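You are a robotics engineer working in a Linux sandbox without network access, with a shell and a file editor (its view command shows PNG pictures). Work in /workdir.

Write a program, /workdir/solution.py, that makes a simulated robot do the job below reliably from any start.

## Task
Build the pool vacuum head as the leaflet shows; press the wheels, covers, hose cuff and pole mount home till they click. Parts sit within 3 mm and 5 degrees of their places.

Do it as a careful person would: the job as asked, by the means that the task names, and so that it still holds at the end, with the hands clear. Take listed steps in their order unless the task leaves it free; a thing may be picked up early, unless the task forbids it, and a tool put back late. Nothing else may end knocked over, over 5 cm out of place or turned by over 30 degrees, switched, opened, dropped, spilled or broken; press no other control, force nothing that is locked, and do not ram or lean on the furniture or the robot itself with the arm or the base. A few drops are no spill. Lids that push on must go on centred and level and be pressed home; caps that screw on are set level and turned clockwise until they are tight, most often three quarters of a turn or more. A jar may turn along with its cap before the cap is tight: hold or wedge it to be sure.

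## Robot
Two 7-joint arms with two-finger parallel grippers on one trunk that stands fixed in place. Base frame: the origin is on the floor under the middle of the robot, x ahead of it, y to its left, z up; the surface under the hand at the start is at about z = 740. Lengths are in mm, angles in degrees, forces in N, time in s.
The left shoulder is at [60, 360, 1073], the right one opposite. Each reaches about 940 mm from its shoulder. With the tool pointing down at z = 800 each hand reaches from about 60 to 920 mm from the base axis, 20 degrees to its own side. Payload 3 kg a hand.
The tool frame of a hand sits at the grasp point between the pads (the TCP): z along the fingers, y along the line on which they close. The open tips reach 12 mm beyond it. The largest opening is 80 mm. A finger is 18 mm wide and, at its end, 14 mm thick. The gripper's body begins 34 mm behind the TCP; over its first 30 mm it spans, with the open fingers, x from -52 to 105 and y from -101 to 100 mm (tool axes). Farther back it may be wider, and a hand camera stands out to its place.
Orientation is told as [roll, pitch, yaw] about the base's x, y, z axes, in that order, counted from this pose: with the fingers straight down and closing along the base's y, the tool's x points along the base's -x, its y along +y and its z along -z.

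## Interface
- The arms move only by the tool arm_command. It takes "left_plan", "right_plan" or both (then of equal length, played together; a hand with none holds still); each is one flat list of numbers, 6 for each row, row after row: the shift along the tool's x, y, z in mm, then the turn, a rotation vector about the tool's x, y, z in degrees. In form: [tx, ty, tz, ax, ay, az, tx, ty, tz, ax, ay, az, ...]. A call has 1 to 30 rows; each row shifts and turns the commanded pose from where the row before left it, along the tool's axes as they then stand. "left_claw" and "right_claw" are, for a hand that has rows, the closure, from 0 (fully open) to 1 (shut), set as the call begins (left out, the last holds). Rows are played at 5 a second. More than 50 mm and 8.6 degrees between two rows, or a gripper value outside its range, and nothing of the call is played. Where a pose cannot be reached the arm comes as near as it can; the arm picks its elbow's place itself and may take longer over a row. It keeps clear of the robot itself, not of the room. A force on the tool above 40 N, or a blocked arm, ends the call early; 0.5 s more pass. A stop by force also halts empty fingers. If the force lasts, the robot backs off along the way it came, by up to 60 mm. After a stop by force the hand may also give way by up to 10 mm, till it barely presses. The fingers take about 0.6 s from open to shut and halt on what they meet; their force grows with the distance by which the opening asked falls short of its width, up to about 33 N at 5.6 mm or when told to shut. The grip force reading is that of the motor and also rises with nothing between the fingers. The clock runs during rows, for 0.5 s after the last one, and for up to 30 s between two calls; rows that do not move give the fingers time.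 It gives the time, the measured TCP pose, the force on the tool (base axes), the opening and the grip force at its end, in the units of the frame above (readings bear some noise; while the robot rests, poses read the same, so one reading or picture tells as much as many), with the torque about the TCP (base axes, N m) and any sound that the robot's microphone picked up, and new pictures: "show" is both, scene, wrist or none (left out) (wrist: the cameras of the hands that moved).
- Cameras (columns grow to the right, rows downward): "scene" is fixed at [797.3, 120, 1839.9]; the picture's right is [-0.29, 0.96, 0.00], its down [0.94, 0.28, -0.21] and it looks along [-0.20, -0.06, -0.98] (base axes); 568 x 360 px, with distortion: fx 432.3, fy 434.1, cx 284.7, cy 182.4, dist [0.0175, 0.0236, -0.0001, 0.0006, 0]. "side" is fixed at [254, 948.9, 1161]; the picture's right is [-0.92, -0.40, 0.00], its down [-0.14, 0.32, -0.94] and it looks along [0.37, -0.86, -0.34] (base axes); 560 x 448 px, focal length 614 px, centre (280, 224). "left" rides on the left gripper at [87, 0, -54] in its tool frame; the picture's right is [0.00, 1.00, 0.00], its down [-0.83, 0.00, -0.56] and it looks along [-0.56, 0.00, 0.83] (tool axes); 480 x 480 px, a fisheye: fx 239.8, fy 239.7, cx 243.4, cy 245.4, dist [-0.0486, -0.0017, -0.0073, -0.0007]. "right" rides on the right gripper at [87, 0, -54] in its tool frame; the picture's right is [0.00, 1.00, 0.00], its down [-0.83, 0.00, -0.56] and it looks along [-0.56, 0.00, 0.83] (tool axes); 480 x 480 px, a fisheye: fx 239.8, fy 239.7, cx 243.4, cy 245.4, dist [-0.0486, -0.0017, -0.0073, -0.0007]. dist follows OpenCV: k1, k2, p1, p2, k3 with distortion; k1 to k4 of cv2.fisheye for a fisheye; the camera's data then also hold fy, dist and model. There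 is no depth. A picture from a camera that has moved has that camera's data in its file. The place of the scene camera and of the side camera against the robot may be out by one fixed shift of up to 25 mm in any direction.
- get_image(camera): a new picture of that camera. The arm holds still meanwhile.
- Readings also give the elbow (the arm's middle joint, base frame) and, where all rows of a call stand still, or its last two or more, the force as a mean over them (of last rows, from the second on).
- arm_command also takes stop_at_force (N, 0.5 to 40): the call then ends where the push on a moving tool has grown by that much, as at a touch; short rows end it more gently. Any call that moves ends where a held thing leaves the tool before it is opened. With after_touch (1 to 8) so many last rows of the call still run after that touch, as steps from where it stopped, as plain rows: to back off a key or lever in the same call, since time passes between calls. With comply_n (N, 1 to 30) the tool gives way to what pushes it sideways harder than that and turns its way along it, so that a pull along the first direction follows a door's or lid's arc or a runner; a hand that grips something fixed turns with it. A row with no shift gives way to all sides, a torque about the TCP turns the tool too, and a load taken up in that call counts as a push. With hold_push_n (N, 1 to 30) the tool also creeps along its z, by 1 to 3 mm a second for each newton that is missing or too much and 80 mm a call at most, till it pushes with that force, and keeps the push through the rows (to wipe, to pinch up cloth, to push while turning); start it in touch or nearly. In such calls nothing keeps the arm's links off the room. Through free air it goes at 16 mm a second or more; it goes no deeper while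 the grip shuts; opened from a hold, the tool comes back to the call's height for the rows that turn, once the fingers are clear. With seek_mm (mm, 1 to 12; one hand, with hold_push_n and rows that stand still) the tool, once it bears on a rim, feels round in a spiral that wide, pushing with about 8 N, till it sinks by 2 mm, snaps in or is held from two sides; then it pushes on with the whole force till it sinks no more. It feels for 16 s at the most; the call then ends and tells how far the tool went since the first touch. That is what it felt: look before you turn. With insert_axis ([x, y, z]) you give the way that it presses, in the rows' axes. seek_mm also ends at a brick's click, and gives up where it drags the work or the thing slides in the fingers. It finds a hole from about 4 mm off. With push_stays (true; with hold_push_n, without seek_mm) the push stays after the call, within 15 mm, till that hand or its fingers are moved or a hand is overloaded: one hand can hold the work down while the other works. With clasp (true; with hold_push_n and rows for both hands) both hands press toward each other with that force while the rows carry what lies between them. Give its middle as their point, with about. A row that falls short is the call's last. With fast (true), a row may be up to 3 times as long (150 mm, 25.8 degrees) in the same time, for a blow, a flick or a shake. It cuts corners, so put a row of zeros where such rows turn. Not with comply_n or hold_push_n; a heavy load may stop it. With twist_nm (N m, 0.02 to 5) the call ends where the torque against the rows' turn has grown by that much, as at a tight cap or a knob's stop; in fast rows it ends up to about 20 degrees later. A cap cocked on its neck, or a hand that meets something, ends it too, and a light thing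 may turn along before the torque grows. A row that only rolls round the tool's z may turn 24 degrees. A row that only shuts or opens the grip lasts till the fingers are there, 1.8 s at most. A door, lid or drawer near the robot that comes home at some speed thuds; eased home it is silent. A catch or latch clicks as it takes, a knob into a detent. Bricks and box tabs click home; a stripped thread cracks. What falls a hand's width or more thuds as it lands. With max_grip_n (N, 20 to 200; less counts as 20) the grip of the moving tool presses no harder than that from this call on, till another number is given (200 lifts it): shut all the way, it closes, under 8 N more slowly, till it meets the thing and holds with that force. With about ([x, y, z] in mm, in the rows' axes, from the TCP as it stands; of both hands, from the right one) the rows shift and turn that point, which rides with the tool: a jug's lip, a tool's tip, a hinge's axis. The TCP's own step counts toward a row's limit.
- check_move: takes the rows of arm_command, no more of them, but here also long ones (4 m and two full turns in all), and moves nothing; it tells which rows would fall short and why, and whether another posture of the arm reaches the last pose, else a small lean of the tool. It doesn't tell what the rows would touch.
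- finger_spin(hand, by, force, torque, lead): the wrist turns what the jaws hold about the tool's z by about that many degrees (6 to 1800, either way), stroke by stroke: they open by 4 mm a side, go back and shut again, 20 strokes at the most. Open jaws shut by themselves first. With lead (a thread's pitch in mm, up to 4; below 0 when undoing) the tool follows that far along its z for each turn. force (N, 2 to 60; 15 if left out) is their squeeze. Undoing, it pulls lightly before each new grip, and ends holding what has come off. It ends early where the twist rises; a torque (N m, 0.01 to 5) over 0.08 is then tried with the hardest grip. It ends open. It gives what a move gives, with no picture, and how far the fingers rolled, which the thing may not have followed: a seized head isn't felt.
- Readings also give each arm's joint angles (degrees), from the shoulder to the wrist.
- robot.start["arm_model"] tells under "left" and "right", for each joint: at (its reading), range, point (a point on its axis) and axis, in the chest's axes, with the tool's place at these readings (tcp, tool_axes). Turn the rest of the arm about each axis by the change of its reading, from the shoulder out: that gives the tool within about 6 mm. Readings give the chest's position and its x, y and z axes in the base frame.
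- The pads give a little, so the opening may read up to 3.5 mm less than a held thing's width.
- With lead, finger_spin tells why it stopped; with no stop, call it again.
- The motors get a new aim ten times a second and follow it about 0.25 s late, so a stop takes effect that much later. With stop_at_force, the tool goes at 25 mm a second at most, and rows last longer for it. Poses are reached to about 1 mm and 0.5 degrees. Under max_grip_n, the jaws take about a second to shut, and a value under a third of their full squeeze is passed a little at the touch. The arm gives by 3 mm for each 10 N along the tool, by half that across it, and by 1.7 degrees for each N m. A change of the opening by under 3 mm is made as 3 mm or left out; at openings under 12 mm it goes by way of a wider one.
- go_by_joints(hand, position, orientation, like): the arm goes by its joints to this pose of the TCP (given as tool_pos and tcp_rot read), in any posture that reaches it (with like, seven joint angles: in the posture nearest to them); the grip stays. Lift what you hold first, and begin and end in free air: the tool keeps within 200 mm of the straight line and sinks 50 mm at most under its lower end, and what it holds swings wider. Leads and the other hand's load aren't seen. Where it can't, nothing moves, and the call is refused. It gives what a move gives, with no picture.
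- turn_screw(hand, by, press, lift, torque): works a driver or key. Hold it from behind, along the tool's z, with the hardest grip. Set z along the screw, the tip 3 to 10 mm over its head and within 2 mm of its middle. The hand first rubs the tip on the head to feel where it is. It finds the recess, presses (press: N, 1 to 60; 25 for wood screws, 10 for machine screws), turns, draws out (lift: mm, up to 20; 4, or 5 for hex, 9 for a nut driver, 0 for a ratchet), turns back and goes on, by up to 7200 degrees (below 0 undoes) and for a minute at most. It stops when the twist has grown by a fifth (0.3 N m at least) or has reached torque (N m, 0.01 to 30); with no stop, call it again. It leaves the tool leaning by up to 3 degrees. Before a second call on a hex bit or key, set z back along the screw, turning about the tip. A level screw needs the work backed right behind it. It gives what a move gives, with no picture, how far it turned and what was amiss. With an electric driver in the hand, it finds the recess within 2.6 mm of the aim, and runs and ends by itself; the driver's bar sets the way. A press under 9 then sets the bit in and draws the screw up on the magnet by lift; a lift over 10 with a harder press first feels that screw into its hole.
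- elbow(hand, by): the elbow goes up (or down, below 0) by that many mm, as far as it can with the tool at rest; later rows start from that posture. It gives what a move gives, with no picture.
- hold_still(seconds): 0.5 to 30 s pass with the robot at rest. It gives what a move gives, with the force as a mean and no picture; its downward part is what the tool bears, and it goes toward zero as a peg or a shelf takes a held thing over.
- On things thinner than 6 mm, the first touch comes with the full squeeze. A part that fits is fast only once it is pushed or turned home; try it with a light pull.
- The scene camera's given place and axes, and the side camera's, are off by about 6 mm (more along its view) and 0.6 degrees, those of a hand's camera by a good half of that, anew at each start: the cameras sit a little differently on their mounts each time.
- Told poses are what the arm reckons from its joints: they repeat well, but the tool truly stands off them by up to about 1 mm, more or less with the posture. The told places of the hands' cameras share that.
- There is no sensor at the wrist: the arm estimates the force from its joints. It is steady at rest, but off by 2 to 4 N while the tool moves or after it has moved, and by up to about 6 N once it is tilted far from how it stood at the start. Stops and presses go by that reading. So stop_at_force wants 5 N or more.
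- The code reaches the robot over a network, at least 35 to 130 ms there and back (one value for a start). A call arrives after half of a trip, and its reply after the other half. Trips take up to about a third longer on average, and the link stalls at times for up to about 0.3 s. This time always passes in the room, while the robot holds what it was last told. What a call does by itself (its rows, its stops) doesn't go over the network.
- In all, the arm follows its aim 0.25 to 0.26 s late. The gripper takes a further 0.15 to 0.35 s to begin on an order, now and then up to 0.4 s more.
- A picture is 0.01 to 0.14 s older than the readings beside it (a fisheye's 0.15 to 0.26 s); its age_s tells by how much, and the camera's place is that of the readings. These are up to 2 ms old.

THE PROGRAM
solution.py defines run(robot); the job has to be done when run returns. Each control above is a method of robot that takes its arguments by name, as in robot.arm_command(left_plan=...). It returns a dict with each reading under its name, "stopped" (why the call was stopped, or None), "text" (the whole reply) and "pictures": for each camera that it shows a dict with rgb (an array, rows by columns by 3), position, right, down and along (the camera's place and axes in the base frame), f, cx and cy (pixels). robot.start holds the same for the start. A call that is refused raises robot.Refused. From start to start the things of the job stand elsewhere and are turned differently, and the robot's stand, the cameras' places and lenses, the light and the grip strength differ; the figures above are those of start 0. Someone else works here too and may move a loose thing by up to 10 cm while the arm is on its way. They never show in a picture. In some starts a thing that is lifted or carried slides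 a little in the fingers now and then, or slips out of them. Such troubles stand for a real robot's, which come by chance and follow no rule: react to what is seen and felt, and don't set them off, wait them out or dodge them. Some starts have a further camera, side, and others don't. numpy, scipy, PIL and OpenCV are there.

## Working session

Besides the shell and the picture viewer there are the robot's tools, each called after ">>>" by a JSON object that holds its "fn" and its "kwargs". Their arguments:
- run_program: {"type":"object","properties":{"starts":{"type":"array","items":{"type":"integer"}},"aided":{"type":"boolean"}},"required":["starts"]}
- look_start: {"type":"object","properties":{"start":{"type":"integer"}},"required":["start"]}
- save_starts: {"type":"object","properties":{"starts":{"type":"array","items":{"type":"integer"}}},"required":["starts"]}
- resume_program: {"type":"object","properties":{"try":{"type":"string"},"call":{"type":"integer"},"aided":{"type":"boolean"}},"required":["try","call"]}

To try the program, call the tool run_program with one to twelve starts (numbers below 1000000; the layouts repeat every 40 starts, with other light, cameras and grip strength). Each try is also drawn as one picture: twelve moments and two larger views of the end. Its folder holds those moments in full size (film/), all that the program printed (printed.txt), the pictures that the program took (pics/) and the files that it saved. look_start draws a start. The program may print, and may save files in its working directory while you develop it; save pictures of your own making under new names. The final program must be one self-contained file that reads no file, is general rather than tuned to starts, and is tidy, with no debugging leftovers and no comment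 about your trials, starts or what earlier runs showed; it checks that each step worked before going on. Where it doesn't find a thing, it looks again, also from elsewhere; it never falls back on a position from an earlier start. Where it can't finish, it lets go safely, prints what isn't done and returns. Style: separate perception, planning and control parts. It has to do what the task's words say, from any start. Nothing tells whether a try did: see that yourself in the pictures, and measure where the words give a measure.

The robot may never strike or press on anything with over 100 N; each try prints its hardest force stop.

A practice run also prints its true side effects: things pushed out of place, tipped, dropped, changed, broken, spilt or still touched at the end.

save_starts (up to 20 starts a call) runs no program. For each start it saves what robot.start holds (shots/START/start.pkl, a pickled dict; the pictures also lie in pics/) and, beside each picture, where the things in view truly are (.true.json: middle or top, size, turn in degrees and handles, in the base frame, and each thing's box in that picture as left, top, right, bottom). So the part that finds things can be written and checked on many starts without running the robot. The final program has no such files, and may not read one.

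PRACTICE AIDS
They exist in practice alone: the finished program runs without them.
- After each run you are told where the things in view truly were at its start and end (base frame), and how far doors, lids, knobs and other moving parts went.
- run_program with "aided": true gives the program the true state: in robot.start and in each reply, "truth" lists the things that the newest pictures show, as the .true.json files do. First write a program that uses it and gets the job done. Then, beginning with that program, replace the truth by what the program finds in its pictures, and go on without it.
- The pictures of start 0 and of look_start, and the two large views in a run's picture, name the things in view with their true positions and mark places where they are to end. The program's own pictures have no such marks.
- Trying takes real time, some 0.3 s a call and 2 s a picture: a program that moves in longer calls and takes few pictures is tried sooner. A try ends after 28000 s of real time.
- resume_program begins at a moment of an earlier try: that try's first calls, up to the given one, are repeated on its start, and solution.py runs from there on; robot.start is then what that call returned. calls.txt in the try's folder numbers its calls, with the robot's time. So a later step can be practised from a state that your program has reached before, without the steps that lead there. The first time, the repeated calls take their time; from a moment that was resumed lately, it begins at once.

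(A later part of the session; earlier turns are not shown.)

```bash
cd /workdir/dev; wc -l src/*.py; cat /tmp/mock.txt | cut -c1-220 | tail -60; cat build.sh
```

```text
  191 src/10_geometry.py
  206 src/20_models.py
  206 src/30_camera.py
  284 src/32_find.py
  382 src/40_planning.py
  135 src/50_control.py
  299 src/60_job.py
 1703 total
0 40s 277 76  wheL0R>1 wheL0R>1 wheR0L>1 wheL0RL>1 weiL0>1 weiL0>1 weiR0>1 weiR15>2 covR0>1 covL15>1 hosL4R>2 polL16R>1
The vacuum head is built.
1 43s 284 90  wheL0R>1 wheL0R>1 wheL0R>1 wheR0L>1 weiL0>1 weiR0>1 weiR0>1 weiR0>1 covL0>0 covR0>1 hosL11R>1 polL14R>1
The vacuum head is built.
2 42s 280 79  wheL0R>1 wheR0L>1 wheL15R>1 wheR15L>1 weiL0>1 weiR0>1 weiL0>1 weiR0>1 covR0>1 covR0>1 hosL4R>1 polL1RL>0
The vacuum head is built.
3 41s 294 86  wheL0R>1 wheL0R>1 wheR15L>1 wheR0L>1 weiR0>1 weiR0>1 weiR0>1 weiR0>1 covR0>0 covR0LR>1 hosL4R>1 polL1R>0
The vacuum head is built.
4 39s 303 102  wheL0R>1 wheL0R>1 wheR0L>1 wheL15RL>1 weiR0>1 weiR0>1 weiL0>1 weiR0>2 covR0>1 covL0>0 hosL30R>1 polL1R>1
The vacuum head is built.
5 45s 306 98  wheL0R>1 wheL0R>1 wheR0L>1 wheL15R>1 weiR0>1 weiR0>1 weiR0>1 weiL0>1 covL0>0 covR0LR>0 hosR4L>1 polL14R>0
The vacuum head is built.
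Setback: no cover can be taken.
Setback: no cover can be taken.
Setback: no cover can be taken.
Setback: no cover can be taken.
6 32s 226 68  wheL0R>1 wheL0R>1 wheR0L>1 wheL30RL>1 weiL0>1 weiL0>1 weiR0>1 weiR15>2 covR0>1 covR0_
Not fitted: 1 x cover, 1 x hose cuff, 1 x pole mount.
7 42s 289 95  wheL0R>1 wheL0R>1 wheL0R>1 wheL15R>1 weiR0>1 weiL0>1 weiL0>1 weiL0>1 covR0>0 covR0>1 hosL11R>1 polL1R>0
The vacuum head is built.
8 56s 282 88  wheL0R>1 wheR0L>1 wheL0R>1 wheL0R>1 weiR0>1 weiR0>1 weiR0>1 weiR0>1 covR0>0 covR0>1 hosL11R>1 polL16R>0
The vacuum head is built.
9 40s 269 75  wheL0R>1 wheL0R>1 wheL0R>2 wheL0R>2 weiL0>1 weiL0>1 weiR0>2 weiR0>2 covL0>0 covR0>1 hosL11R>1 polL1R>1
The vacuum head is built.
10 39s 274 80  wheL0R>1 wheL0R>1 wheR0L>1 wheL0R>1 weiR0>1 weiR0>1 weiL0>1 weiL15>2 covR0>0 covR0>1 hosL11R>1 polL1R>1
The vacuum head is built.
11 44s 286 92  wheL0R>1 wheL0R>1 wheR0L>1 wheR0L>1 weiR0>1 weiR0>1 weiR0>1 weiR0>1 covR0>0 covR0>1 hosL11R>1 polL1R>0
The vacuum head is built.
12 36s 288 94  wheL0R>1 wheL0R>1 wheL0R>1 wheL15R>2 weiR0>1 weiL0>1 weiR0>1 weiL15>2 covR0>0 covR0>1 hosL4R>1 polL14R>1
The vacuum head is built.
13 30s 268 74  wheL0R>1 wheL0R>1 wheL0R>1 wheL30R>2 weiL0>1 weiL0>1 weiL0>1 weiL0>1 covR0>1 covR0>1 hosR4L>0 polL1R>1
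The vacuum head is built.
14 39s 267 73  wheL0R>1 wheL0R>1 wheL0R>1 wheL15R>1 weiR0>1 weiR0>1 weiL0>1 weiR15>2 covR0>0 covR0>1 hosL4R>1 polL1R>0
The vacuum head is built.
15 36s 269 75  wheL0R>1 wheL0R>1 wheL0R>1 wheL0R>1 weiR0>1 weiR0>1 weiR0>1 weiL0>1 covR0>1 covL0>0 hosL11R>1 polL1R>1
The vacuum head is built.
16 30s 287 79  wheL0R>1 wheL0R>2 wheL15RL>1 wheL15RL>1 weiL0>1 weiL0>1 weiL0>1 weiR0>2 covR0>1 covR0>2 hosL30R>1 polL1R>1
The vacuum head is built.
17 43s 279 78  wheL0R>1 wheL0R>1 wheR0L>1 wheL0RL>1 weiR0>1 weiR0>1 weiR0>2 weiL0>1 covR0>1 covL0>0 hosL30R>1 polL1R>2
The vacuum head is built.
18 41s 294 92  wheL0R>1 wheL0R>1 wheL0R>1 wheL15R>1 weiR0>1 weiR0>1 weiR0>1 weiR0>1 covR0>0 covR0>1 hosR4L>0 polL14RL>1
The vacuum head is built.
#!/bin/sh
cd /workdir/dev; cat src/*.py > /tmp/final.py
if [ "$1" = final ]; then cp /tmp/final.py ../solution.py; else cat /tmp/final.py tail.py > ../solution.py; fi
cd ..; python -c "import solution" && wc -l solution.py; rm -rf __pycache__
```

```bash
cd /workdir/dev; cat src/10_geometry.py src/20_models.py src/30_camera.py
```

```text
"""Builds the pool vacuum head: wheels, weights, covers, hose cuff and pole mount.

Lengths are in mm and angles in degrees. A pose is a 4 x 4 matrix. The file has five parts:
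geometry, models of the things, perception, planning and control, with the job at the end.
"""
import copy
import itertools
import math
import warnings
from dataclasses import dataclass, field
from functools import cached_property, lru_cache

import cv2
import numpy as np
from scipy import ndimage
from scipy.optimize import least_squares
from scipy.spatial import cKDTree
from scipy.spatial.transform import Rotation

# ======================================================================================
# Geometry
# ======================================================================================

X, Y, Z = np.eye(3)
TOOL_DOWN = np.diag([-1.0, 1.0, -1.0, 1.0])


def shift(x=0.0, y=0.0, z=0.0):
    pose = np.eye(4)
    pose[:3, 3] = x, y, z
    return pose


def turn(axis, angle=1.0):
    pose = np.eye(4)
    pose[:3, :3] = Rotation.from_rotvec(np.asarray(axis, float) * angle, degrees=True).as_matrix()
    return pose


def frame(origin, x_axis, z_axis):
    """The pose with this z axis whose x axis is nearest to the given one."""
    z_axis = unit(z_axis)
    y_axis = unit(np.cross(z_axis, x_axis))
    pose = shift(*origin)
    pose[:3, :3] = np.column_stack([np.cross(y_axis, z_axis), y_axis, z_axis])
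    return pose


def unit(vectors):
    vectors = np.asarray(vectors, float)
    return vectors / (np.linalg.norm(vectors, axis=-1, keepdims=True) + 1e-12)


def inv(pose):
    return np.linalg.inv(pose)


def apply(pose, points):
    return np.asarray(points, float) @ pose[:3, :3].T + pose[:3, 3]


def step_pose(step):
    """The pose for six numbers: a shift, then a rotation vector."""
    return shift(*step[:3]) @ turn(step[3:])


def pose_step(pose):
    return np.r_[pose[:3, 3], Rotation.from_matrix(pose[:3, :3]).as_rotvec(degrees=True)]


def gap_between(first, second):
    """The distance and the angle between two poses."""
    step = pose_step(inv(first) @ second)
    return np.linalg.norm(step[:3]), np.linalg.norm(step[3:])


def angle_between(first, second):
    return np.degrees(np.arccos(np.clip(unit(first) @ unit(second), -1, 1)))


def raised(pose, height):
    return shift(z=height) @ pose


def backed(tool, distance):
    """A tool pose drawn back along its fingers."""
    return tool @ shift(z=-distance)


def swing(source, target):
    """The least turn that takes one direction into another."""
    axis = np.cross(unit(source), unit(target))
    return turn(unit(axis) if np.linalg.norm(axis) > 1e-9 else X, angle_between(source, target))


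def rectangle(half_x, half_y, z=0.0, radius=0.0):
    """A counter-clockwise ring of points, with rounded corners if a radius is given."""
    arc = np.linspace(0, 90, 7) if radius else [45]
    return np.array([[sx * (half_x - radius) + radius * np.cos(np.radians(90 * i + a)),
                      sy * (half_y - radius) + radius * np.sin(np.radians(90 * i + a)), z]
                     for i, (sx, sy) in enumerate([(1, 1), (-1, 1), (-1, -1), (1, -1)])
                     for a in arc])


def lathe(profile, sides=32):
    """The rings of a surface of revolution about z, from (radius, z) pairs."""
    angle = np.linspace(0, 2 * np.pi, sides, endpoint=False)
    return np.array([np.column_stack([r * np.cos(angle), r * np.sin(angle), np.full(sides, z)])
                     for r, z in profile])


def capped(*rings):
    """Closes a stack of rings at both ends."""
    ends = [np.broadcast_to(ring.mean(0), ring.shape) for ring in (rings[0], rings[-1])]
    return np.array([ends[0], *rings, ends[1]])


def block(half_x, half_y, bottom, top):
    return capped(rectangle(half_x, half_y, bottom), rectangle(half_x, half_y, top))


def bevelled_block(half_x, half_y, bottom, top, bevel):
    def ring(inset, z, corner):
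        a, b = half_x - inset, half_y - inset
        return np.array([[sx * x, sy * y, z] for sx, sy in ((1, 1), (-1, 1), (-1, -1), (1, -1))
                         for x, y in [(a, b - corner), (a - corner, b)][::sx * sy]])
    return capped(ring(bevel, bottom, 0.01), ring(0, bottom + bevel, bevel),
                  ring(0, top - bevel, bevel), ring(bevel, top, 0.01))


def fence(inner, outer, bottom, top):
    """A rectangular wall on a floor, from its inner and outer half sizes."""
    return np.array([rectangle(outer[0] + 0.1, outer[1] + 0.1, bottom), rectangle(*outer, bottom),
                     rectangle(*outer, top), rectangle(*inner, top), rectangle(*inner, bottom),
                     rectangle(inner[0] - 0.1, inner[1] - 0.1, bottom)])


class Mesh:
    """Stacks of rings joined by quads; keeps the edges with the normals on both their sides."""

    def __init__(self, *stacks):
        self.stacks = stacks
        starts, ends, lefts, rights, triangles = [], [], [], [], []
        for rings in stacks:
            onward = np.roll(rings, -1, axis=1)
            normals = unit(np.cross(onward[1:] - rings[:-1], rings[1:] - onward[:-1]))
            starts += [rings[1:-1], rings[:-1]]
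            ends += [onward[1:-1], rings[1:]]
            lefts += [normals[1:], np.roll(normals, 1, axis=1)]
            rights += [normals[:-1], normals]
            triangles += [np.stack([rings[:-1], onward[:-1], onward[1:]], 2).reshape(-1, 3, 3),
                          np.stack([rings[:-1], onward[1:], rings[1:]], 2).reshape(-1, 3, 3)]
        start, end, left, right = (np.concatenate([a.reshape(-1, 3) for a in arrays])
                                   for arrays in (starts, ends, lefts, rights))
        real = (np.linalg.norm(end - start, axis=1) > 0.3) & ((left * right).sum(1) < 0.9999)
        self.start, self.end, self.left, self.right = start[real], end[real], left[real], right[real]
        triangles = np.concatenate(triangles)
        areas = np.cross(triangles[:, 1] - triangles[:, 0], triangles[:, 2] - triangles[:, 0])
        real = np.linalg.norm(areas, axis=1) > 1e-3
        self.triangles, self.normals = triangles[real], unit(areas[real])
        self.offsets = (self.normals * self.triangles[:, 0]).sum(1)
        self.corners = np.unique(self.triangles.reshape(-1, 3), axis=0)
        self.radius = np.linalg.norm(self.corners, axis=1).max()

    @cached_property
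    def surface(self):
        """Points spread evenly over the surface, and the normal at each."""
        pitch = max(2.0, self.radius / 55)
        points, normals = [], []
        for triangle, normal in zip(self.triangles, self.normals):
            steps = int(np.linalg.norm(triangle - triangle[[1, 2, 0]], axis=1).max() / pitch) + 1
            i, j = np.triu_indices(steps + 1)
            points.append(np.column_stack([i, j - i, steps - j]) / steps @ triangle)
            normals.append(np.broadcast_to(normal, points[-1].shape))
        points, normals = np.concatenate(points), np.concatenate(normals)
        first = np.unique(np.rint(points / pitch), axis=0, return_index=True)[1]
        return points[first], normals[first]

    def hides(self, eye, points, slack=0.7):
        """Which points lie behind the mesh as seen from the eye (all in the mesh's frame)."""
        rays = points - eye
        hit = np.linalg.norm(np.cross(unit(rays), eye), axis=1) < self.radius
        if hit.any():
            a, b, c = (self.triangles[self.normals @ eye > self.offsets][:, i] - eye for i in range(3))
            normal = np.cross(b - a, c - a)
            rays = rays[hit] - slack * unit(rays[hit])
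            behind = rays @ normal.T < (normal * a).sum(1)
            for first, second in ((a, b), (b, c), (c, a)):
                behind &= rays @ np.cross(first, second).T <= 0
            hit[hit] = behind.any(1)
        return hit


# ======================================================================================
# Models of the things and of the hand
# ======================================================================================

TABLE = 740.0
BENCH = (290.0, 1040.0, -660.0, 680.0)  # where things are looked for: x from, to, y from, to
PLATE = 13.0                            # the top of the body's plate, above the table
FORKS = [(x, y) for x in (-122.1, 122.1) for y in (-46.1, 46.1)]
POCKETS = [(x, y) for x in (-68.1, 68.1) for y in (-33.8, 33.8)]
PORT, SOCKET = (0.0, -26.2), (0.0, 42.6)
OTHER = {"left": "right", "right": "left"}


@dataclass(eq=False)
class Grasp:
    """The tool's pose in a part's frame, and the part's width between the pads."""
    pose: np.ndarray
    width: float
    cost: float = 0.0


@dataclass(eq=False)
class Kind:
    """A kind of thing: its looks, how it lies and is held, and where it goes on the body."""
    name: str
    colour: str
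    mesh: Mesh
    turns: list                                  # the turns that leave it as it is
    ups: list                                    # its directions that point up at rest, the usual first
    grasps: list = field(default_factory=list)
    seats: list = field(default_factory=list)    # its places in the body's frame
    rims: tuple = ()                             # how far above its seat it can catch, highest first
    clicks: bool = False

    @property
    def is_round(self):
        return len(self.turns) > 4

    def resting(self, up):
        """Its pose on a floor at z = 0 with this direction pointing up."""
        pose = swing(up, Z)
        return raised(pose, -apply(pose, self.mesh.corners)[:, 2].min())

    def nearest_twin(self, pose, model):
        """Of the poses that look the same as this one, the one most like the model."""
        twin = max((pose @ one for one in self.turns), key=lambda p: (p * model)[:3, :3].sum())
        if self.is_round:
            twin[:3, :3] = swing(model[:3, 2], twin[:3, 2])[:3, :3] @ model[:3, :3]
        return twin


@dataclass(eq=False)
class Thing:
    """One thing. It is loose, held, seated, or lost; a lost one keeps the pose it had last."""
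    kind: Kind
    pose: np.ndarray = None
    state: str = "lost"
    seat: int = None


def grasps(point, approach, closing, width, cost=0.0, pitches=(0,)):
    """Grasps both ways round and pitched about the closing line, all with the tips equally deep."""
    straight = frame(point, np.cross(closing, approach), approach)
    found = []
    for flip, pitch in itertools.product((0, 180), pitches):
        tips = 12 * np.cos(np.radians(pitch)) + 9 * abs(np.sin(np.radians(pitch)))
        pose = backed(straight @ turn(Z, flip), tips - 12) @ turn(Y, pitch)
        found.append(Grasp(pose, width, cost + (pitch / 20) ** 2))
    return found


def body_mesh():
    stacks = [capped(rectangle(150.2, 80.2, 8.3, 16), rectangle(150.2, 80.2, PLATE, 16))]
    slot = np.array([rectangle(8.3, 22.2, PLATE + 0.01), rectangle(8.2, 22.1, PLATE + 0.01),
                     rectangle(8.2, 22.1, PLATE - 0.2)])
    prong = np.array([[4.3, PLATE, 0], [13, PLATE, 0], [8.9, 30, 0], [6.1, 30, 0], [4.3, 26.3, 0]])
    for place in FORKS:
        stacks.append(apply(shift(*place), slot))
        for side in (-10.9, 10.9):
            cheek = shift(*place) @ shift(x=side)
            stacks.append(apply(cheek, block(2.6, 4.5, PLATE, 18.9)))
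            stacks += [apply(cheek @ frame((0, 0, 0), way * Y, way * X),
                             capped(prong - 2.6 * Z, prong + 2.6 * Z)) for way in (1, -1)]
    for x, y in POCKETS:
        stacks.append(apply(shift(x, y), fence((10, 31.1), (12.6, 33.7), PLATE, 18.85)[2:]))
        if y > 0:
            stacks.append(apply(shift(x), fence((12, 67), (12.6, 67.5), PLATE, 18.85)[:4]))
    ring = [(20.4, PLATE), (20.3, PLATE), (20.3, 24.8), (16.75, 24.8), (16.75, PLATE)]
    stacks.append(apply(shift(*PORT), lathe(ring)))
    stacks.append(apply(shift(*SOCKET), fence((20.6, 15), (23.2, 17.8), PLATE, 21.9)))
    return Mesh(*stacks)


def holder_mesh():
    cheek = capped(rectangle(2.5, 15, 6), rectangle(2.5, 10, 37))
    return Mesh(block(58, 64, 0, 6), *[apply(shift(x, y), cheek)
                                       for x in (-41, -19, 19, 41) for y in (-34, 34)])


def leaflet_mesh():
    section = np.array([[-98, 0, 0], [96.5, 0, 0], [54, 265, 0]])
    return Mesh(apply(frame((0, 0, 0), Y, X), capped(section - 210 * Z, section + 210 * Z)))


def wheel_mesh():
    half = [(21.5, 6.0), (20.5, 6.9), (16.9, 6.9), (16.9, 3.4), (3.1, 3.4), (3.1, 14.3), (0, 14.3)]
    return Mesh(lathe([(r, -z) for r, z in half[::-1]] + half))


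def cover_mesh():
    hollow = [rectangle(0, 0, 7.7), rectangle(13.9, 68.6, 7.7), rectangle(13.9, 68.6, -10.2)]
    shell = [rectangle(16.4, 71.2, -10.2), rectangle(16.3, 71.1, 9.4), rectangle(15.5, 70.3, 10.2)]
    return Mesh(np.array(hollow + shell + [rectangle(0, 0, 10.2)]))


def cuff_mesh():
    return Mesh(lathe([(13.9, -12), (13.9, -29.6), (14.6, -29.6), (16.05, -28), (16.05, -17),
                       (21.6, -17), (21.6, -11.5), (19.2, -11.5), (18.1, 29.3), (15.5, 29.3),
                       (15.5, -12)]))


def pole_mount_mesh():
    ears = [apply(shift(x), block(2, 8.1, -37.7, -15)) for x in (-15.7, 15.7)]
    tube = lathe([(12.3, -37.7), (12.3, -10.4), (13.8, -10.4), (13.75, 49.6), (11, 49.6), (11, 20)])
    return Mesh(bevelled_block(19.8, 12.95, -50, -37.7, 0.65), tube, *ears)


SAME = [np.eye(4)]
HALF_TURN = [np.eye(4), turn(Z, 180)]
ROUND = [turn(Z, angle) for angle in range(0, 360, 15)]
PITCHES = (0, -15, 15, -30, 30)

BODY = Kind("body", "blue", body_mesh(), SAME, [Z])
HOLDER = Kind("wheel holder", "brown", holder_mesh(), HALF_TURN, [Z])
LEAFLET = Kind("leaflet", "paper", leaflet_mesh(), SAME, [Z])
WHEEL = Kind(
    "wheel", "white", wheel_mesh(), ROUND + [one @ turn(X, 180) for one in ROUND],
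    ups=[Z, unit([0.41, 0, 1]), X],
    grasps=(grasps((0, 0, 3.5), -Z, Y, 43, pitches=PITCHES) + grasps((22, 0, 0), -X, Z, 13.5)
            + grasps((4, 0, 0), -X, Y, 43, cost=4)),
    seats=[frame((x, y, 22), -Z, X) for x, y in FORKS], rims=(28.5, 11.0), clicks=True)
WEIGHT = Kind(
    "weight", "grey", Mesh(bevelled_block(8.9, 30.05, -8.2, 8.2, 1.1)),
    HALF_TURN + [turn(X, 180), turn(Y, 180)], ups=[Z, X],
    grasps=(grasps((0, 0, 11.5), -Z, X, 18, pitches=PITCHES)
            + grasps((0, 0, 7), -Z, X, 18, cost=0.5, pitches=PITCHES)
            + grasps((6, 0, 0), -X, Z, 16, cost=1, pitches=PITCHES)
            + grasps((6, 0, 0), -X, Y, 60, cost=1, pitches=PITCHES)
            + grasps((0, 0, 7), -Z, Y, 60, cost=3, pitches=PITCHES)),
    seats=[shift(x, y, PLATE + 8.1) for x, y in POCKETS], rims=(5.9,))
COVER = Kind(
    "cover", "yellow", cover_mesh(), HALF_TURN, ups=[Z, -Z, X],
    grasps=(grasps((0, 0, 8), -Z, X, 33, pitches=PITCHES)
            + grasps((0, 45, 8), -Z, X, 33, cost=3, pitches=PITCHES)
            + grasps((0, 30, -6), Z, X, 33, cost=1, pitches=PITCHES)
            + grasps((2, 62, 0), -X, Z, 20.5, cost=2, pitches=PITCHES)),
    seats=[shift(x, 0, PLATE + 10.2) for x, y in POCKETS if y > 0], rims=(16.3, 5.9), clicks=True)
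CUFF = Kind(
    "hose cuff", "white", cuff_mesh(), ROUND, ups=[unit([1, 0, -0.07]), Z, -Z],
    grasps=(grasps((0, 0, 24), -Z, Y, 37, pitches=(0, -15, 15))
            + grasps((0, 0, -1.5), -X, Y, 38, pitches=PITCHES)
            + grasps((0, 0, 23), -X, Y, 36.5, cost=1, pitches=PITCHES)
            + grasps((0, 0, -30.5), Z, Y, 32, cost=2)
            + grasps((12, 0, 0), -X, Z, 59, cost=4)),
    seats=[shift(*PORT, 41.8)], rims=(12.6,), clicks=True)
POLE_MOUNT = Kind(
    "pole mount", "black", pole_mount_mesh(), HALF_TURN, ups=[unit([0, 1, 0.015]), X, Z],
    grasps=(grasps((0, 0, 45), -Z, X, 27.5, pitches=(0, -15, 15))
            + [one for roll in range(0, 180, 15) for z, cost in ((2, 0), (40, 1.5))
               for one in grasps((0, 0, z), apply(turn(Z, roll), -Y), apply(turn(Z, roll), X), 27.5,
                                 cost + (roll > 0), PITCHES if roll % 90 == 0 else (0,))]),
    seats=[shift(*SOCKET, PLATE + 50)], rims=(8.9,), clicks=True)
LEAFLET_ORDER = [WHEEL, WEIGHT, COVER, CUFF, POLE_MOUNT]


def hand_boxes(gap):
    """The hand as boxes in the tool's frame, each as its lowest and its highest corner."""
    boxes = [[(-21, -104, -62), (21, 104, -34)], [(-32, -104, -102), (32, 104, -62)],
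             [(-52, -17, -77), (0, 17, -41)], [(-47, -47, -260), (47, 47, -102)],
             [(-70, -75, -145), (0, 75, -106)], [(25, -6, -96), (80, 6, -66)],
             [(72, -18, -79), (108, 18, -54)], [(84, -18, -54), (103, 18, -43)]]
    for half, thick, back, front in ((9, 14.5, 2, 12), (9.5, 20, -8, 2), (10.5, 27, -34, -8)):
        boxes += [[(-half, gap / 2, back), (half, gap / 2 + thick, front)],
                  [(-half, -gap / 2 - thick, back), (half, -gap / 2, front)]]
    return np.array(boxes, float)


def boxes_mesh(boxes):
    return Mesh(*[block(*(high - low)[:2] / 2, low[2], high[2]) + (low + high) / 2 * [1, 1, 0]
                  for low, high in boxes])


@lru_cache(maxsize=None)
def hand_outline(gap):
    """Points along all the edges of the hand's boxes."""
    mesh = boxes_mesh(hand_boxes(gap))
    return np.concatenate([np.linspace(a, b, int(np.linalg.norm(b - a) / 7) + 2)
                           for a, b in zip(mesh.start, mesh.end)])


def own_hand_mesh(gap):
    """What a hand's camera has of its own hand in sight, a little oversize."""
    boxes = hand_boxes(gap)[[0, 1, -6, -5, -4, -3, -2, -1]]
    return boxes_mesh(boxes + [[-1, 0, 0], [1, 0, 1]])


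# ======================================================================================
# Perception
# ======================================================================================

class View:
    """A picture of a hand's fisheye camera, with the camera's pose and what blocks its sight."""

    FIELD = np.radians(56)

    def __init__(self, picture, mount=np.eye(4), blockers=()):
        self.light = (np.asarray(picture["rgb"], np.float32) / 255) ** 2.2
        self.told = frame(picture["position"], picture["right"], picture["along"])
        self.pose = self.told @ mount
        self.focal = np.array([picture["f"], picture.get("fy", picture["f"])])
        self.centre = np.array([picture["cx"], picture["cy"]])
        self.lens = np.r_[picture["dist"][::-1], 1.0]
        self.blockers = list(blockers)
        self.colours = self.classify(np.asarray(picture["rgb"], np.float32))

    @property
    def eye(self):
        return self.pose[:3, 3]

    def project(self, points):
        local = (points - self.eye) @ self.pose[:3, :3]
        radius = np.hypot(local[..., 0], local[..., 1]) + 1e-9
        angle = np.minimum(np.arctan2(radius, local[..., 2]), 1.4)
        scale = angle * np.polyval(self.lens, angle ** 2) / radius
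        return self.centre + self.focal * local[..., :2] * scale[..., None]

    def past(self, things):
        """The same view with these things blocking its sight as well."""
        view = copy.copy(self)
        view.blockers = self.blockers + [(thing.kind.mesh, thing.pose) for thing in things]
        return view

    def sees(self, points):
        seen = unit(points - self.eye) @ self.pose[:3, 2] > np.cos(self.FIELD)
        for mesh, pose in self.blockers:
            back = inv(pose)
            seen[seen] = ~mesh.hides(apply(back, self.eye), apply(back, points[seen]))
        return seen

    def sample(self, image, pixels):
        flat = pixels.reshape(len(pixels), -1, 2).astype(np.float32)
        values = cv2.remap(image, flat, None, cv2.INTER_LINEAR, borderMode=cv2.BORDER_REPLICATE)
        return values.reshape(pixels.shape[:-1] + image.shape[2:])

    def classify(self, rgb):
        """For each colour a picture of how much each pixel has it, judged against the table top."""
        red, green, blue = np.log(cv2.GaussianBlur(rgb, (0, 0), 0.8) + 4).transpose(2, 0, 1)
        light, warm = (red + green + blue) / 3, red - blue
        around = self.eye * [1, 1, 0] + TABLE * Z + plane_points(-350, 350, -350, 350, 10).reshape(-1, 3)
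        pixels = np.vstack([self.centre, self.project(around[self.sees(around)])])
        tints = self.sample(warm, pixels)
        tints = tints[(tints > 0.06) & (tints < 0.6)]
        warm = warm - (np.median(tints) if len(tints) else 0.25)
        bare = (np.abs(warm) < 0.07) * (light > 3.5).astype(np.float32)
        usual = np.median(self.sample(light, pixels))
        light = light - ((cv2.GaussianBlur(light * bare, (0, 0), 25) + 1e-3 * usual)
                         / (cv2.GaussianBlur(bare, (0, 0), 25) + 1e-3))
        plain = ramp(warm, -0.07, -0.13) * ramp(warm, -0.75, -0.55)
        return {"blue": ramp(warm, -0.6, -0.8), "yellow": ramp(warm, 0.65, 0.85),
                "brown": ramp(warm, 0.13, 0.23) * ramp(warm, 0.85, 0.65),
                "white": plain * ramp(light, -0.1, 0.1),
                "grey": plain * ramp(light, 0.2, 0.05) * ramp(light, -0.85, -0.65),
                "black": ramp(warm, 0.05, -0.08) * ramp(warm, -0.75, -0.55) * ramp(light, -0.45, -0.65),
                "paper": ramp(np.abs(warm), 0.07, 0.13)}


def ramp(values, none, full):
    return np.clip((values - none) / (full - none), 0, 1).astype(np.float32)


def plane_points(x_from, x_to, y_from, y_to, pitch):
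    x, y = np.meshgrid(np.arange(x_from, x_to, pitch), np.arange(y_from, y_to, pitch))
    return np.dstack([x, y, 0 * x]).astype(float)


class EdgeScan:
    """Points on the visible edges of a posed mesh, each with the picture's edge strength across it."""

    PITCH = 0.5

    def __init__(self, view, mesh, pose, reach):
        self.view = view
        eye, up = apply(inv(pose), view.eye), pose[2, :3]
        sight = unit(eye - (mesh.start + mesh.end) / 2)
        left, right = (sight * mesh.left).sum(1), (sight * mesh.right).sum(1)
        outline = left * right < 0
        shade = (mesh.left - mesh.right) @ up
        crease = (np.minimum(left, right) > 0.1) & (np.abs(shade) > 0.5)
        span = np.linalg.norm(view.project(apply(pose, mesh.end))
                              - view.project(apply(pose, mesh.start)), axis=1)
        ends = np.cumsum(np.minimum(span, 600) * (outline | crease))
        spacing = np.clip(ends[-1] / 700, 3, 8)
        marks = np.arange(spacing / 2, ends[-1], spacing)
        edge = np.searchsorted(ends, marks)
        share = 1 - (ends[edge] - marks) / np.minimum(span[edge], 600)
        points = mesh.start[edge] + share[:, None] * (mesh.end - mesh.start)[edge]
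        seen = view.sees(apply(pose, points))
        seen[seen] = ~mesh.hides(eye, points[seen])
        self.edge, self.share, self.points = edge[seen], share[seen], points[seen]
        self.outline = outline[self.edge]
        self.pixels = view.project(apply(pose, self.points))
        onward = self.points + 0.1 * unit(mesh.end - mesh.start)[self.edge]
        along = unit(view.project(apply(pose, onward)) - self.pixels)
        self.across = np.column_stack([along[:, 1], -along[:, 0]])
        self.offsets = np.arange(-reach, reach + self.PITCH / 2, self.PITCH)
        self.strength = np.zeros((0, len(self.offsets)))
        if len(self.points):
            self.strength = self.measure(along, np.sign(shade[self.edge]))

    def measure(self, along, brighter):
        """Outlines may have any contrast; at a crease the face that looks up is the brighter one."""
        strip = (self.pixels[:, None, None] + self.across[:, None, None] * self.offsets[:, None, None]
                 + along[:, None, None] * np.arange(-2.0, 2.5)[:, None])
        colours = self.view.sample(self.view.light, strip).mean(2)
        slope = ndimage.gaussian_filter1d(colours, 0.7 / self.PITCH, axis=1, order=1) / self.PITCH
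        slope /= 0.04 + 2.2 * colours.mean((1, 2))[:, None, None]
        grey = slope.mean(2)
        contrast = np.sqrt(grey ** 2 + 2 * slope.var(2))
        return np.where(self.outline[:, None], contrast, np.maximum(grey * brighter[:, None], 0))

    def offsets_at(self, points):
        return ((self.view.project(points) - self.pixels) * self.across).sum(-1)

    def peaks(self):
        """Where the strength has its local peaks, and how much of a true edge each one is."""
        below, here, above = self.strength[:, :-2], self.strength[:, 1:-1], self.strength[:, 2:]
        peak = (here > below) & (here >= above)
        between = np.where(peak, (above - below) / (2 * np.maximum(2 * here - above - below, 1e-9)), 0)
        return self.offsets[1:-1] + self.PITCH * between, peak * here ** 2 / (here ** 2 + 0.025 ** 2)

    def nearest_peaks(self, offsets, width):
        """For each point the offset of the best edge near the given one, and a weight for it."""
        place, worth = self.peaks()
        worth = worth * np.exp(-0.5 * ((place - offsets[:, None]) / width) ** 2)
        best = (worth * self.strength[:, 1:-1] ** 0.3).argmax(1)[:, None]
        place, weight = (np.take_along_axis(v, best, 1)[:, 0] for v in (place, worth))
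        return np.where(weight > 0, place, offsets), weight

    def blurred_worth(self, blur):
        """For each point and offset, how good the best edge near that offset is."""
        worth = np.pad(self.peaks()[1] * np.minimum(self.strength[:, 1:-1] / 0.1, 1) ** 0.3, ((0, 0), (1, 1)))
        taps = self.PITCH * np.arange(-round(3 * blur / self.PITCH), round(3 * blur / self.PITCH) + 1)
        spread = ndimage.grey_dilation(np.log(worth + 1e-3), structure=-0.5 * (taps[None] / blur) ** 2)
        return np.pad(np.exp(spread)[:, 1:-1], ((0, 0), (1, 1)))


@dataclass
class Fit:
    """A pose found in pictures, and the share of the model's edges that the pictures bear out."""
    pose: np.ndarray
    support: float = 0.0
    count: int = 0
    information: np.ndarray = None


def fit_edges(mesh, pose, views, spread, reach=6.0, pivot=None):
    """Moves a mesh till its edges lie on those in the pictures.

    spread says how far the given pose may be out, along and about the pivot's axes (the base's
    axes through the mesh's origin if none is given); reach says the same in pixels.
    """
    pivot = shift(*pose[:3, 3]) if pivot is None else pivot
    local = inv(pivot) @ pose
    spread = np.asarray(spread, float)
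    trials = np.random.default_rng(0).normal(size=(1500, 6)) * np.linspace(0, 1.5, 1500)[:, None]
    step, weights = np.zeros(6), np.zeros(0)
    for stage, widths in enumerate([(2.0, 1.5, 1.2), (1.5, 1.0, 1.0), (1.0, 0.8, 0.8)]):
        here = pivot @ step_pose(step) @ local
        scans = [EdgeScan(view, mesh, here, 4 if stage else reach + 3) for view in views]
        scans = [scan for scan in scans if len(scan.points)]
        if not scans:
            return Fit(pose)
        nudged = [pivot @ step_pose(step + 0.01 * one) @ local for one in np.eye(6)]
        slopes = [np.column_stack([scan.offsets_at(apply(p, scan.points)) for p in nudged]) / 0.01
                  for scan in scans]
        slope, change = np.vstack(slopes), np.zeros(6)
        if stage == 0:
            change = likeliest_step(scans, slopes, trials, spread)
        for width in widths:
            peaks = [scan.nearest_peaks(s @ change, width) for scan, s in zip(scans, slopes)]
            places, weights = (np.concatenate(v) for v in zip(*peaks))
            weighted = slope.T * weights / (0.8 * width) ** 2 / (1 + weights.sum() / (80 * len(scans)))
            change = np.linalg.solve(weighted @ slope + np.diag(spread ** -2),
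                                     weighted @ places - step / spread ** 2)
        step = step + change
    return Fit(pivot @ step_pose(step) @ local, float(weights.mean()), len(weights), weighted @ slope)


def likeliest_step(scans, slopes, trials, spread):
    """Of many trial steps, in ever narrower clouds, the one that puts most points on edges."""
    centre = np.zeros(6)
    for scale, blur in ((1.0, 2.0), (0.35, 1.3), (0.12, 0.8)):
        steps = centre + scale * trials * spread
        score = -0.5 * ((steps / spread) ** 2).sum(1)
        for scan, slope in zip(scans, slopes):
            worth = scan.blurred_worth(blur)
            index = np.rint((slope @ steps.T - scan.offsets[0]) / scan.PITCH).astype(int)
            score += np.take_along_axis(worth, np.clip(index, 0, worth.shape[1] - 1), 1).sum(0)
        centre = steps[score.argmax()]
    return centre
```

```bash
cd /workdir/dev; cat src/32_find.py
```

```text
CREDIBLE = 0.3   # the least quality of a sighting that counts


def colour_match(kind, pose, views):
    """How much of a thing's surface the views see, and how much of that has its colour."""
    points, normals = kind.mesh.surface
    few = slice(None, None, len(points) // 400 + 1)
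    points, normals, seen, shown = points[few], normals[few], [0.0], [0.0]
    for view in views:
        eye = apply(inv(pose), view.eye)
        facing = (unit(eye - points) * normals).sum(1)
        area = np.where(facing > 0.15, facing * ~kind.mesh.hides(eye, points), 0)
        weight = area * view.sees(apply(pose, points)) / (area.sum() + 1e-9)
        seen.append(weight.sum())
        shown.append(weight @ view.sample(view.colours[kind.colour], view.project(apply(pose, points))))
    return max(seen), sum(shown) / (sum(seen) + 1e-9)


def best_views(views, pose, count=3):
    """The views that see a place from nearest by and most nearly from above."""
    around = pose[:3, 3] + 25 * np.array([X, -X, Y, -Y, 0 * Z])
    worth = [view.sees(around).mean() * (view.eye - pose[:3, 3])[2] / ((view.eye - pose[:3, 3]) ** 2).sum()
             for view in views]
    return [views[i] for i in np.argsort(worth)[::-1][:count] if worth[i] > 0.4 * max(worth)]


def evidence(views, colour, grid):
    """How well the views bear out a colour at each point of a level grid, from -1 to 1."""
    total, weights = np.zeros(grid.shape[:2], np.float32), 1e-30
    for view in views:
        sight = grid[1::3, 1::3] - view.eye
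        ends = view.eye + sight * (TABLE - view.eye[2]) / sight[..., 2:]
        weight = view.sees(ends.reshape(-1, 3)).reshape(ends.shape[:2]) * (sight[..., 2] / (sight ** 2).sum(2)) ** 4
        weight = cv2.resize(weight, grid.shape[1::-1], interpolation=cv2.INTER_NEAREST)
        total = total + weight * (2 * view.sample(view.colours[colour], view.project(grid)) - 1)
        weights = weights + weight
    return (total / weights).astype(np.float32)


def footprint(mesh, pose, pitch):
    """A filter that answers to the mesh's outline as seen from above."""
    half = int(mesh.radius / pitch) + 6
    inside = np.zeros((2 * half + 1,) * 2, np.uint8)
    cv2.fillConvexPoly(inside, cv2.convexHull(
        np.rint(16 * (apply(pose, mesh.corners)[:, :2] / pitch + half)).astype(np.int32)), 1, shift=4)
    ring = ndimage.binary_dilation(inside, iterations=4) & (inside == 0)
    return (inside / inside.sum() - 0.5 * ring / ring.sum()).astype(np.float32)


def rough_poses(kind, views, area, rest, count):
    """Poses in one attitude where the kind's colour fills its footprint."""
    pitch = max(3.0, kind.mesh.radius / 45)
    margin = kind.mesh.radius * np.array([-1, 1, -1, 1])
    grid = plane_points(*np.add(area, margin), pitch) + rest[2, 3] * Z
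    seen = evidence(views, kind.colour, grid)
    yaws = np.arange(0, 360, 10)
    scores = np.array([cv2.filter2D(seen, -1, footprint(kind.mesh, turn(Z, yaw) @ rest, pitch),
                                    borderType=cv2.BORDER_CONSTANT) for yaw in yaws])
    best, poses = scores.max(0), []
    peaks = np.argwhere((best == ndimage.maximum_filter(best, 11)) & (best > 0.55))
    for row, column in sorted(peaks, key=lambda peak: -best[tuple(peak)])[:count]:
        here, tried = scores[:, row, column], []
        for index in np.argsort(-here):
            pose = shift(*grid[row, column, :2]) @ turn(Z, yaws[index]) @ rest
            if here[index] > here.max() - 0.15 and len(tried) < 8 and all(
                    gap_between(kind.nearest_twin(pose, other), other)[1] > 0.7 * np.degrees(
                        min(16 / kind.mesh.radius + 0.15, 0.45)) for other in tried):
                tried.append(pose)
        poses += tried
    return poses


@dataclass
class Sighting:
    """A kind at a pose, and how well the pictures show it there, from 0 to 1."""
    kind: Kind
    pose: np.ndarray
    quality: float

    def overlaps(self, other):
        for one, two in ((self, other), (other, self)):
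            low, high = two.kind.mesh.corners.min(0), two.kind.mesh.corners.max(0)
            core = apply(inv(two.pose) @ one.pose, 0.7 * one.kind.mesh.surface[0])
            if ((core > low) & (core < high)).all(1).mean() > 0.3:
                return True
        return False


def sight(kind, pose, views, spread, reach):
    """Fits a kind near a pose and judges the fit by its edges and its colour."""
    fit = fit_edges(kind.mesh, pose, views, spread, reach)
    seen, shown = colour_match(kind, fit.pose, views)
    return Sighting(kind, kind.nearest_twin(fit.pose, pose), fit.support * shown * min(1.0, seen / 0.5))


def sight_lying(kind, pose, views, play):
    """Sights a thing that lies about this far from a pose, and settles it on the table if it fits."""
    nearest = min(np.linalg.norm(view.eye - pose[:3, 3]) for view in views)
    angle = np.degrees(play / kind.mesh.radius)
    tilt = 0.3 if len(kind.ups) == 1 else angle
    free = sight(kind, pose, views, [play, play, play / 2, tilt, tilt, 1.5 * angle], 4 + 400 * play / nearest)
    up = max((twin[:3, :3] @ up for twin in kind.turns for up in kind.ups), key=lambda up: up @ free.pose[2, :3])
    if kind.is_round and abs(up[2]) < 0.99:
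        up = np.r_[unit(free.pose[2, :2]) * np.hypot(*up[:2]), up[2]]
    rest = swing(free.pose[:3, :3] @ up, Z) @ free.pose
    rest[:3, 3] = *free.pose[:2, 3], TABLE - (kind.mesh.corners @ rest[2, :3]).min() * bool(kind.seats)
    if gap_between(rest, free.pose)[0] > 6 or gap_between(rest, free.pose)[1] > 10:
        return free
    level = min(0.5, 30 / kind.mesh.radius)
    settled = sight(kind, rest, views, [2, 2, 0.5, level, level, angle / 2], 4 + 400 / nearest)
    settled.quality *= 1.1
    return max(free, settled, key=lambda one: one.quality)


def find(kinds, views, known, area, thorough):
    """Looks for one thing of each listed kind, all of one colour, where no known thing is."""
    colour = kinds[0].colour
    alike = [thing for thing in known if colour == "paper" or thing.kind.colour in (colour, "paper")]
    masked, open_views = ([view.past(things) for view in views] for things in (alike, known))
    sightings = []
    for kind in dict.fromkeys(kinds):
        rests = [raised(kind.resting(up), TABLE) for up in kind.ups]
        if thorough and kind.seats:
            rests += [raised(kind.resting(unit(up + 0.5 * way)), TABLE + 8) for up in kind.ups[:2]
                      for way in (X, -X, Y, -Y, Z) if abs(way @ up) < 0.5]
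            rests += [raised(rest, 20) for rest in rests]
        for rest in rests:
            for pose in rough_poses(kind, masked, area, rest, kinds.count(kind) + 1):
                near = best_views(open_views, pose)
                if near:
                    sightings.append(sight_lying(kind, pose, near, 5 + kind.mesh.radius / 30))
                    sightings[-1].quality *= 1.0 if rest is rests[0] else 0.88
    wanted, found = list(kinds), []
    for one in sorted(sightings, key=lambda one: -one.quality):
        if one.kind in wanted and one.quality > CREDIBLE and not any(one.overlaps(other) for other in found + alike):
            wanted.remove(one.kind)
            found.append(one)
    return found


def camera_mount(views, body):
    """How a hand's camera truly sits against its told pose, from views of the body at rest.

    Returns the mount and the worst misfit of a view, in units of what a view may be out.
    """
    unknowns = np.zeros(9)
    prior = np.array([4, 4, 6, 0.4, 0.4, 0.4, 20, 20, 5])

    def model(values):
        return step_pose(values[:6]), shift(*values[6:8]) @ body @ turn(Z, values[8])

    def misfits(values):
        mount, pose = model(values)
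        seen = [told @ mount @ relative for told, relative, _ in samples]
        return np.concatenate([values / prior] + [
            weight @ np.r_[(one - pose)[:3, 3], pose_step(one @ inv(pose))[3:]]
            for one, (_, _, weight) in zip(seen, samples)])

    for play, reach in ((7.0, 16), (3.0, 6)):
        mount, pose = model(unknowns)
        samples, spread = [], play * np.array([1, 1, 1, 0.15, 0.15, 0.2])
        for view in views:
            view.pose = view.told @ mount
            fit = fit_edges(BODY.mesh, pose, [view], spread, reach)
            if fit.support > 0.35 and fit.count > 100:
                wobble = 0.3 + np.linalg.norm(view.eye - pose[:3, 3]) / 700
                noise = inv(fit.information + np.diag(spread ** -2)) + np.diag([wobble] * 3 + [0.1] * 3) ** 2
                samples.append((view.told, inv(view.pose) @ fit.pose, np.linalg.cholesky(inv(noise)).T))
        if len(samples) < max(3, len(views) - 3):
            return np.eye(4), np.inf
        unknowns = least_squares(misfits, unknowns, loss="soft_l1", f_scale=2).x
    return model(unknowns)[0], np.abs(misfits(unknowns)[9:]).max()


@dataclass
class Hold:
    """A part in a hand: its grasp as last seen, and as the pads took it or it last slid to."""
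    thing: Thing
    grasp: Grasp
    anchor: np.ndarray
    failed: bool = False

    @classmethod
    def taken(cls, thing, tool, grasp, gap):
        """The pads centre and square the part; only its place in their plane is left to chance."""
        kind = thing.kind
        if kind is WEIGHT and grasp.width < 20 and (gap < 16.6) != (grasp.width < 17):
            grasp = Grasp(turn(Y, 90) @ grasp.pose, 34 - grasp.width)  # it lay on its other face
            thing.pose = thing.pose @ turn(Y, -90)
        actual = inv(kind.nearest_twin(thing.pose, tool @ inv(grasp.pose))) @ tool
        anchor = grasp.pose @ step_pose(pose_step(inv(grasp.pose) @ actual) * [1, 0, 1, 0, 1, 0])
        return cls(thing, Grasp(anchor, grasp.width), anchor)

    def see(self, tool, views, height=None):
        """Fits the part in the fingers and tells whether it is there; height is its felt z, if any."""
        kind, pose = self.thing.kind, tool @ inv(self.anchor)
        twist = np.r_[0, 0, 0, 2.5 * np.abs(self.anchor[2, :3])] * (kind is POLE_MOUNT)
        firm, loose = twist + [0.6, 0.25, 0.6, 0.3, 0.7, 0.3], twist + [4, 0.3, 4, 0.4, 7, 0.4]
        if height is not None:
            pose, firm[[0, 2, 4]] = raised(pose, height - pose[2, 3]), (2.0, 0.3, 1.5)
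        best = fit_edges(kind.mesh, pose, views, firm, 5, tool)
        enough = best.support + 0.07
        for pitch in (0, -18, 18, -36, 36):
            slid = fit_edges(kind.mesh, tool @ turn(Y, pitch) @ inv(self.anchor), views, loose, 22, tool)
            slid = fit_edges(kind.mesh, slid.pose, views, np.minimum(loose, 2), 5, tool)
            if slid.support > max(enough, best.support):
                best = slid
            if best.support > 0.5:
                break
        self.grasp = Grasp(inv(kind.nearest_twin(best.pose, pose)) @ tool, self.grasp.width)
        self.thing.pose = tool @ inv(self.grasp.pose)
        if best.support > enough or height is not None:
            self.anchor = self.grasp.pose
        return best.support > 0.3


class Scene:
    """What is known of all the things on the table."""

    def __init__(self):
        parts = [Thing(kind) for kind in LEAFLET_ORDER for _ in kind.seats]
        self.body, self.leaflet = Thing(BODY), Thing(LEAFLET)
        self.things = [self.body, self.leaflet, Thing(HOLDER)] + parts

    def among(self, *states):
        return [thing for thing in self.things if thing.state in states]

    def besides(self, thing=None):
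        """All that stands on the table but this thing, as far as its place is known."""
        return [other for other in self.among("loose", "seated", "lost")
                if other is not thing and other.pose is not None]

    def free_seats(self, kind):
        taken = [thing.seat for thing in self.among("seated") if thing.kind is kind]
        return [seat for seat in range(len(kind.seats)) if seat not in taken]

    def place(self, thing, pose):
        """Notes where a thing lies; what sits on the body goes with the body."""
        thing.pose, thing.state = pose, "loose"
        for part in self.among("seated"):
            part.pose = self.body.pose @ part.kind.seats[part.seat]

    def views_of(self, thing, views):
        others = [other for other in self.among("loose", "seated", "held") if other is not thing]
        return [view.past(others) for view in views]

    def follow(self, thing, views, play=3.0):
        """Fits a thing anew near its known pose; it counts as lost if the views don't show it there."""
        one = sight_lying(thing.kind, thing.pose, self.views_of(thing, views), play)
        if one.quality > CREDIBLE:
            self.place(thing, one.pose)
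        else:
            thing.state = "lost"
        return thing.state == "loose"

    def sits(self, thing, view):
        """Whether the view shows a part in its seat."""
        seat = self.body.pose @ thing.kind.seats[thing.seat]
        sightings = [sight(thing.kind, raised(seat, height), self.views_of(thing, [view]), [1.2] * 3 + [2] * 3, 5)
                     for height in (0, thing.kind.rims[-1])]
        best = max(sightings, key=lambda one: one.quality)
        distance, angle = gap_between(seat, thing.kind.nearest_twin(best.pose, seat))
        return best.quality > CREDIBLE and distance < 2.8 and angle < 4.5

    def review(self, view, but=()):
        """Follows all loose things that are in plain sight, and searches the view for the lost."""
        for thing in self.among("loose"):
            near = np.linalg.norm(view.eye - thing.pose[:3, 3]) < 280 + thing.kind.mesh.radius
            if near and thing not in but:
                seen, shown = colour_match(thing.kind, thing.pose, self.views_of(thing, [view]))
                if seen > (0.3 if thing is self.body else 0.8) and (shown < 0.8 or thing is self.body):
                    self.follow(thing, [view], 4.0)
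        self.search([view], area=np.repeat(view.eye[:2], 2) + [-260, 260, -260, 260])

    def search(self, views, things=None, area=BENCH, thorough=False):
        """Looks for lost things, colour by colour, the large ones first."""
        for colour in ("blue", "paper", "brown", "yellow", "white", "black", "grey"):
            lost = [thing for thing in things or self.things if thing.state == "lost" and thing.kind.colour == colour]
            if lost:
                known = self.among("loose", "seated", "held")
                for one in find([thing.kind for thing in lost], views, known, area, thorough):
                    self.place(next(t for t in lost if t.kind is one.kind and t.state == "lost"), one.pose)
```

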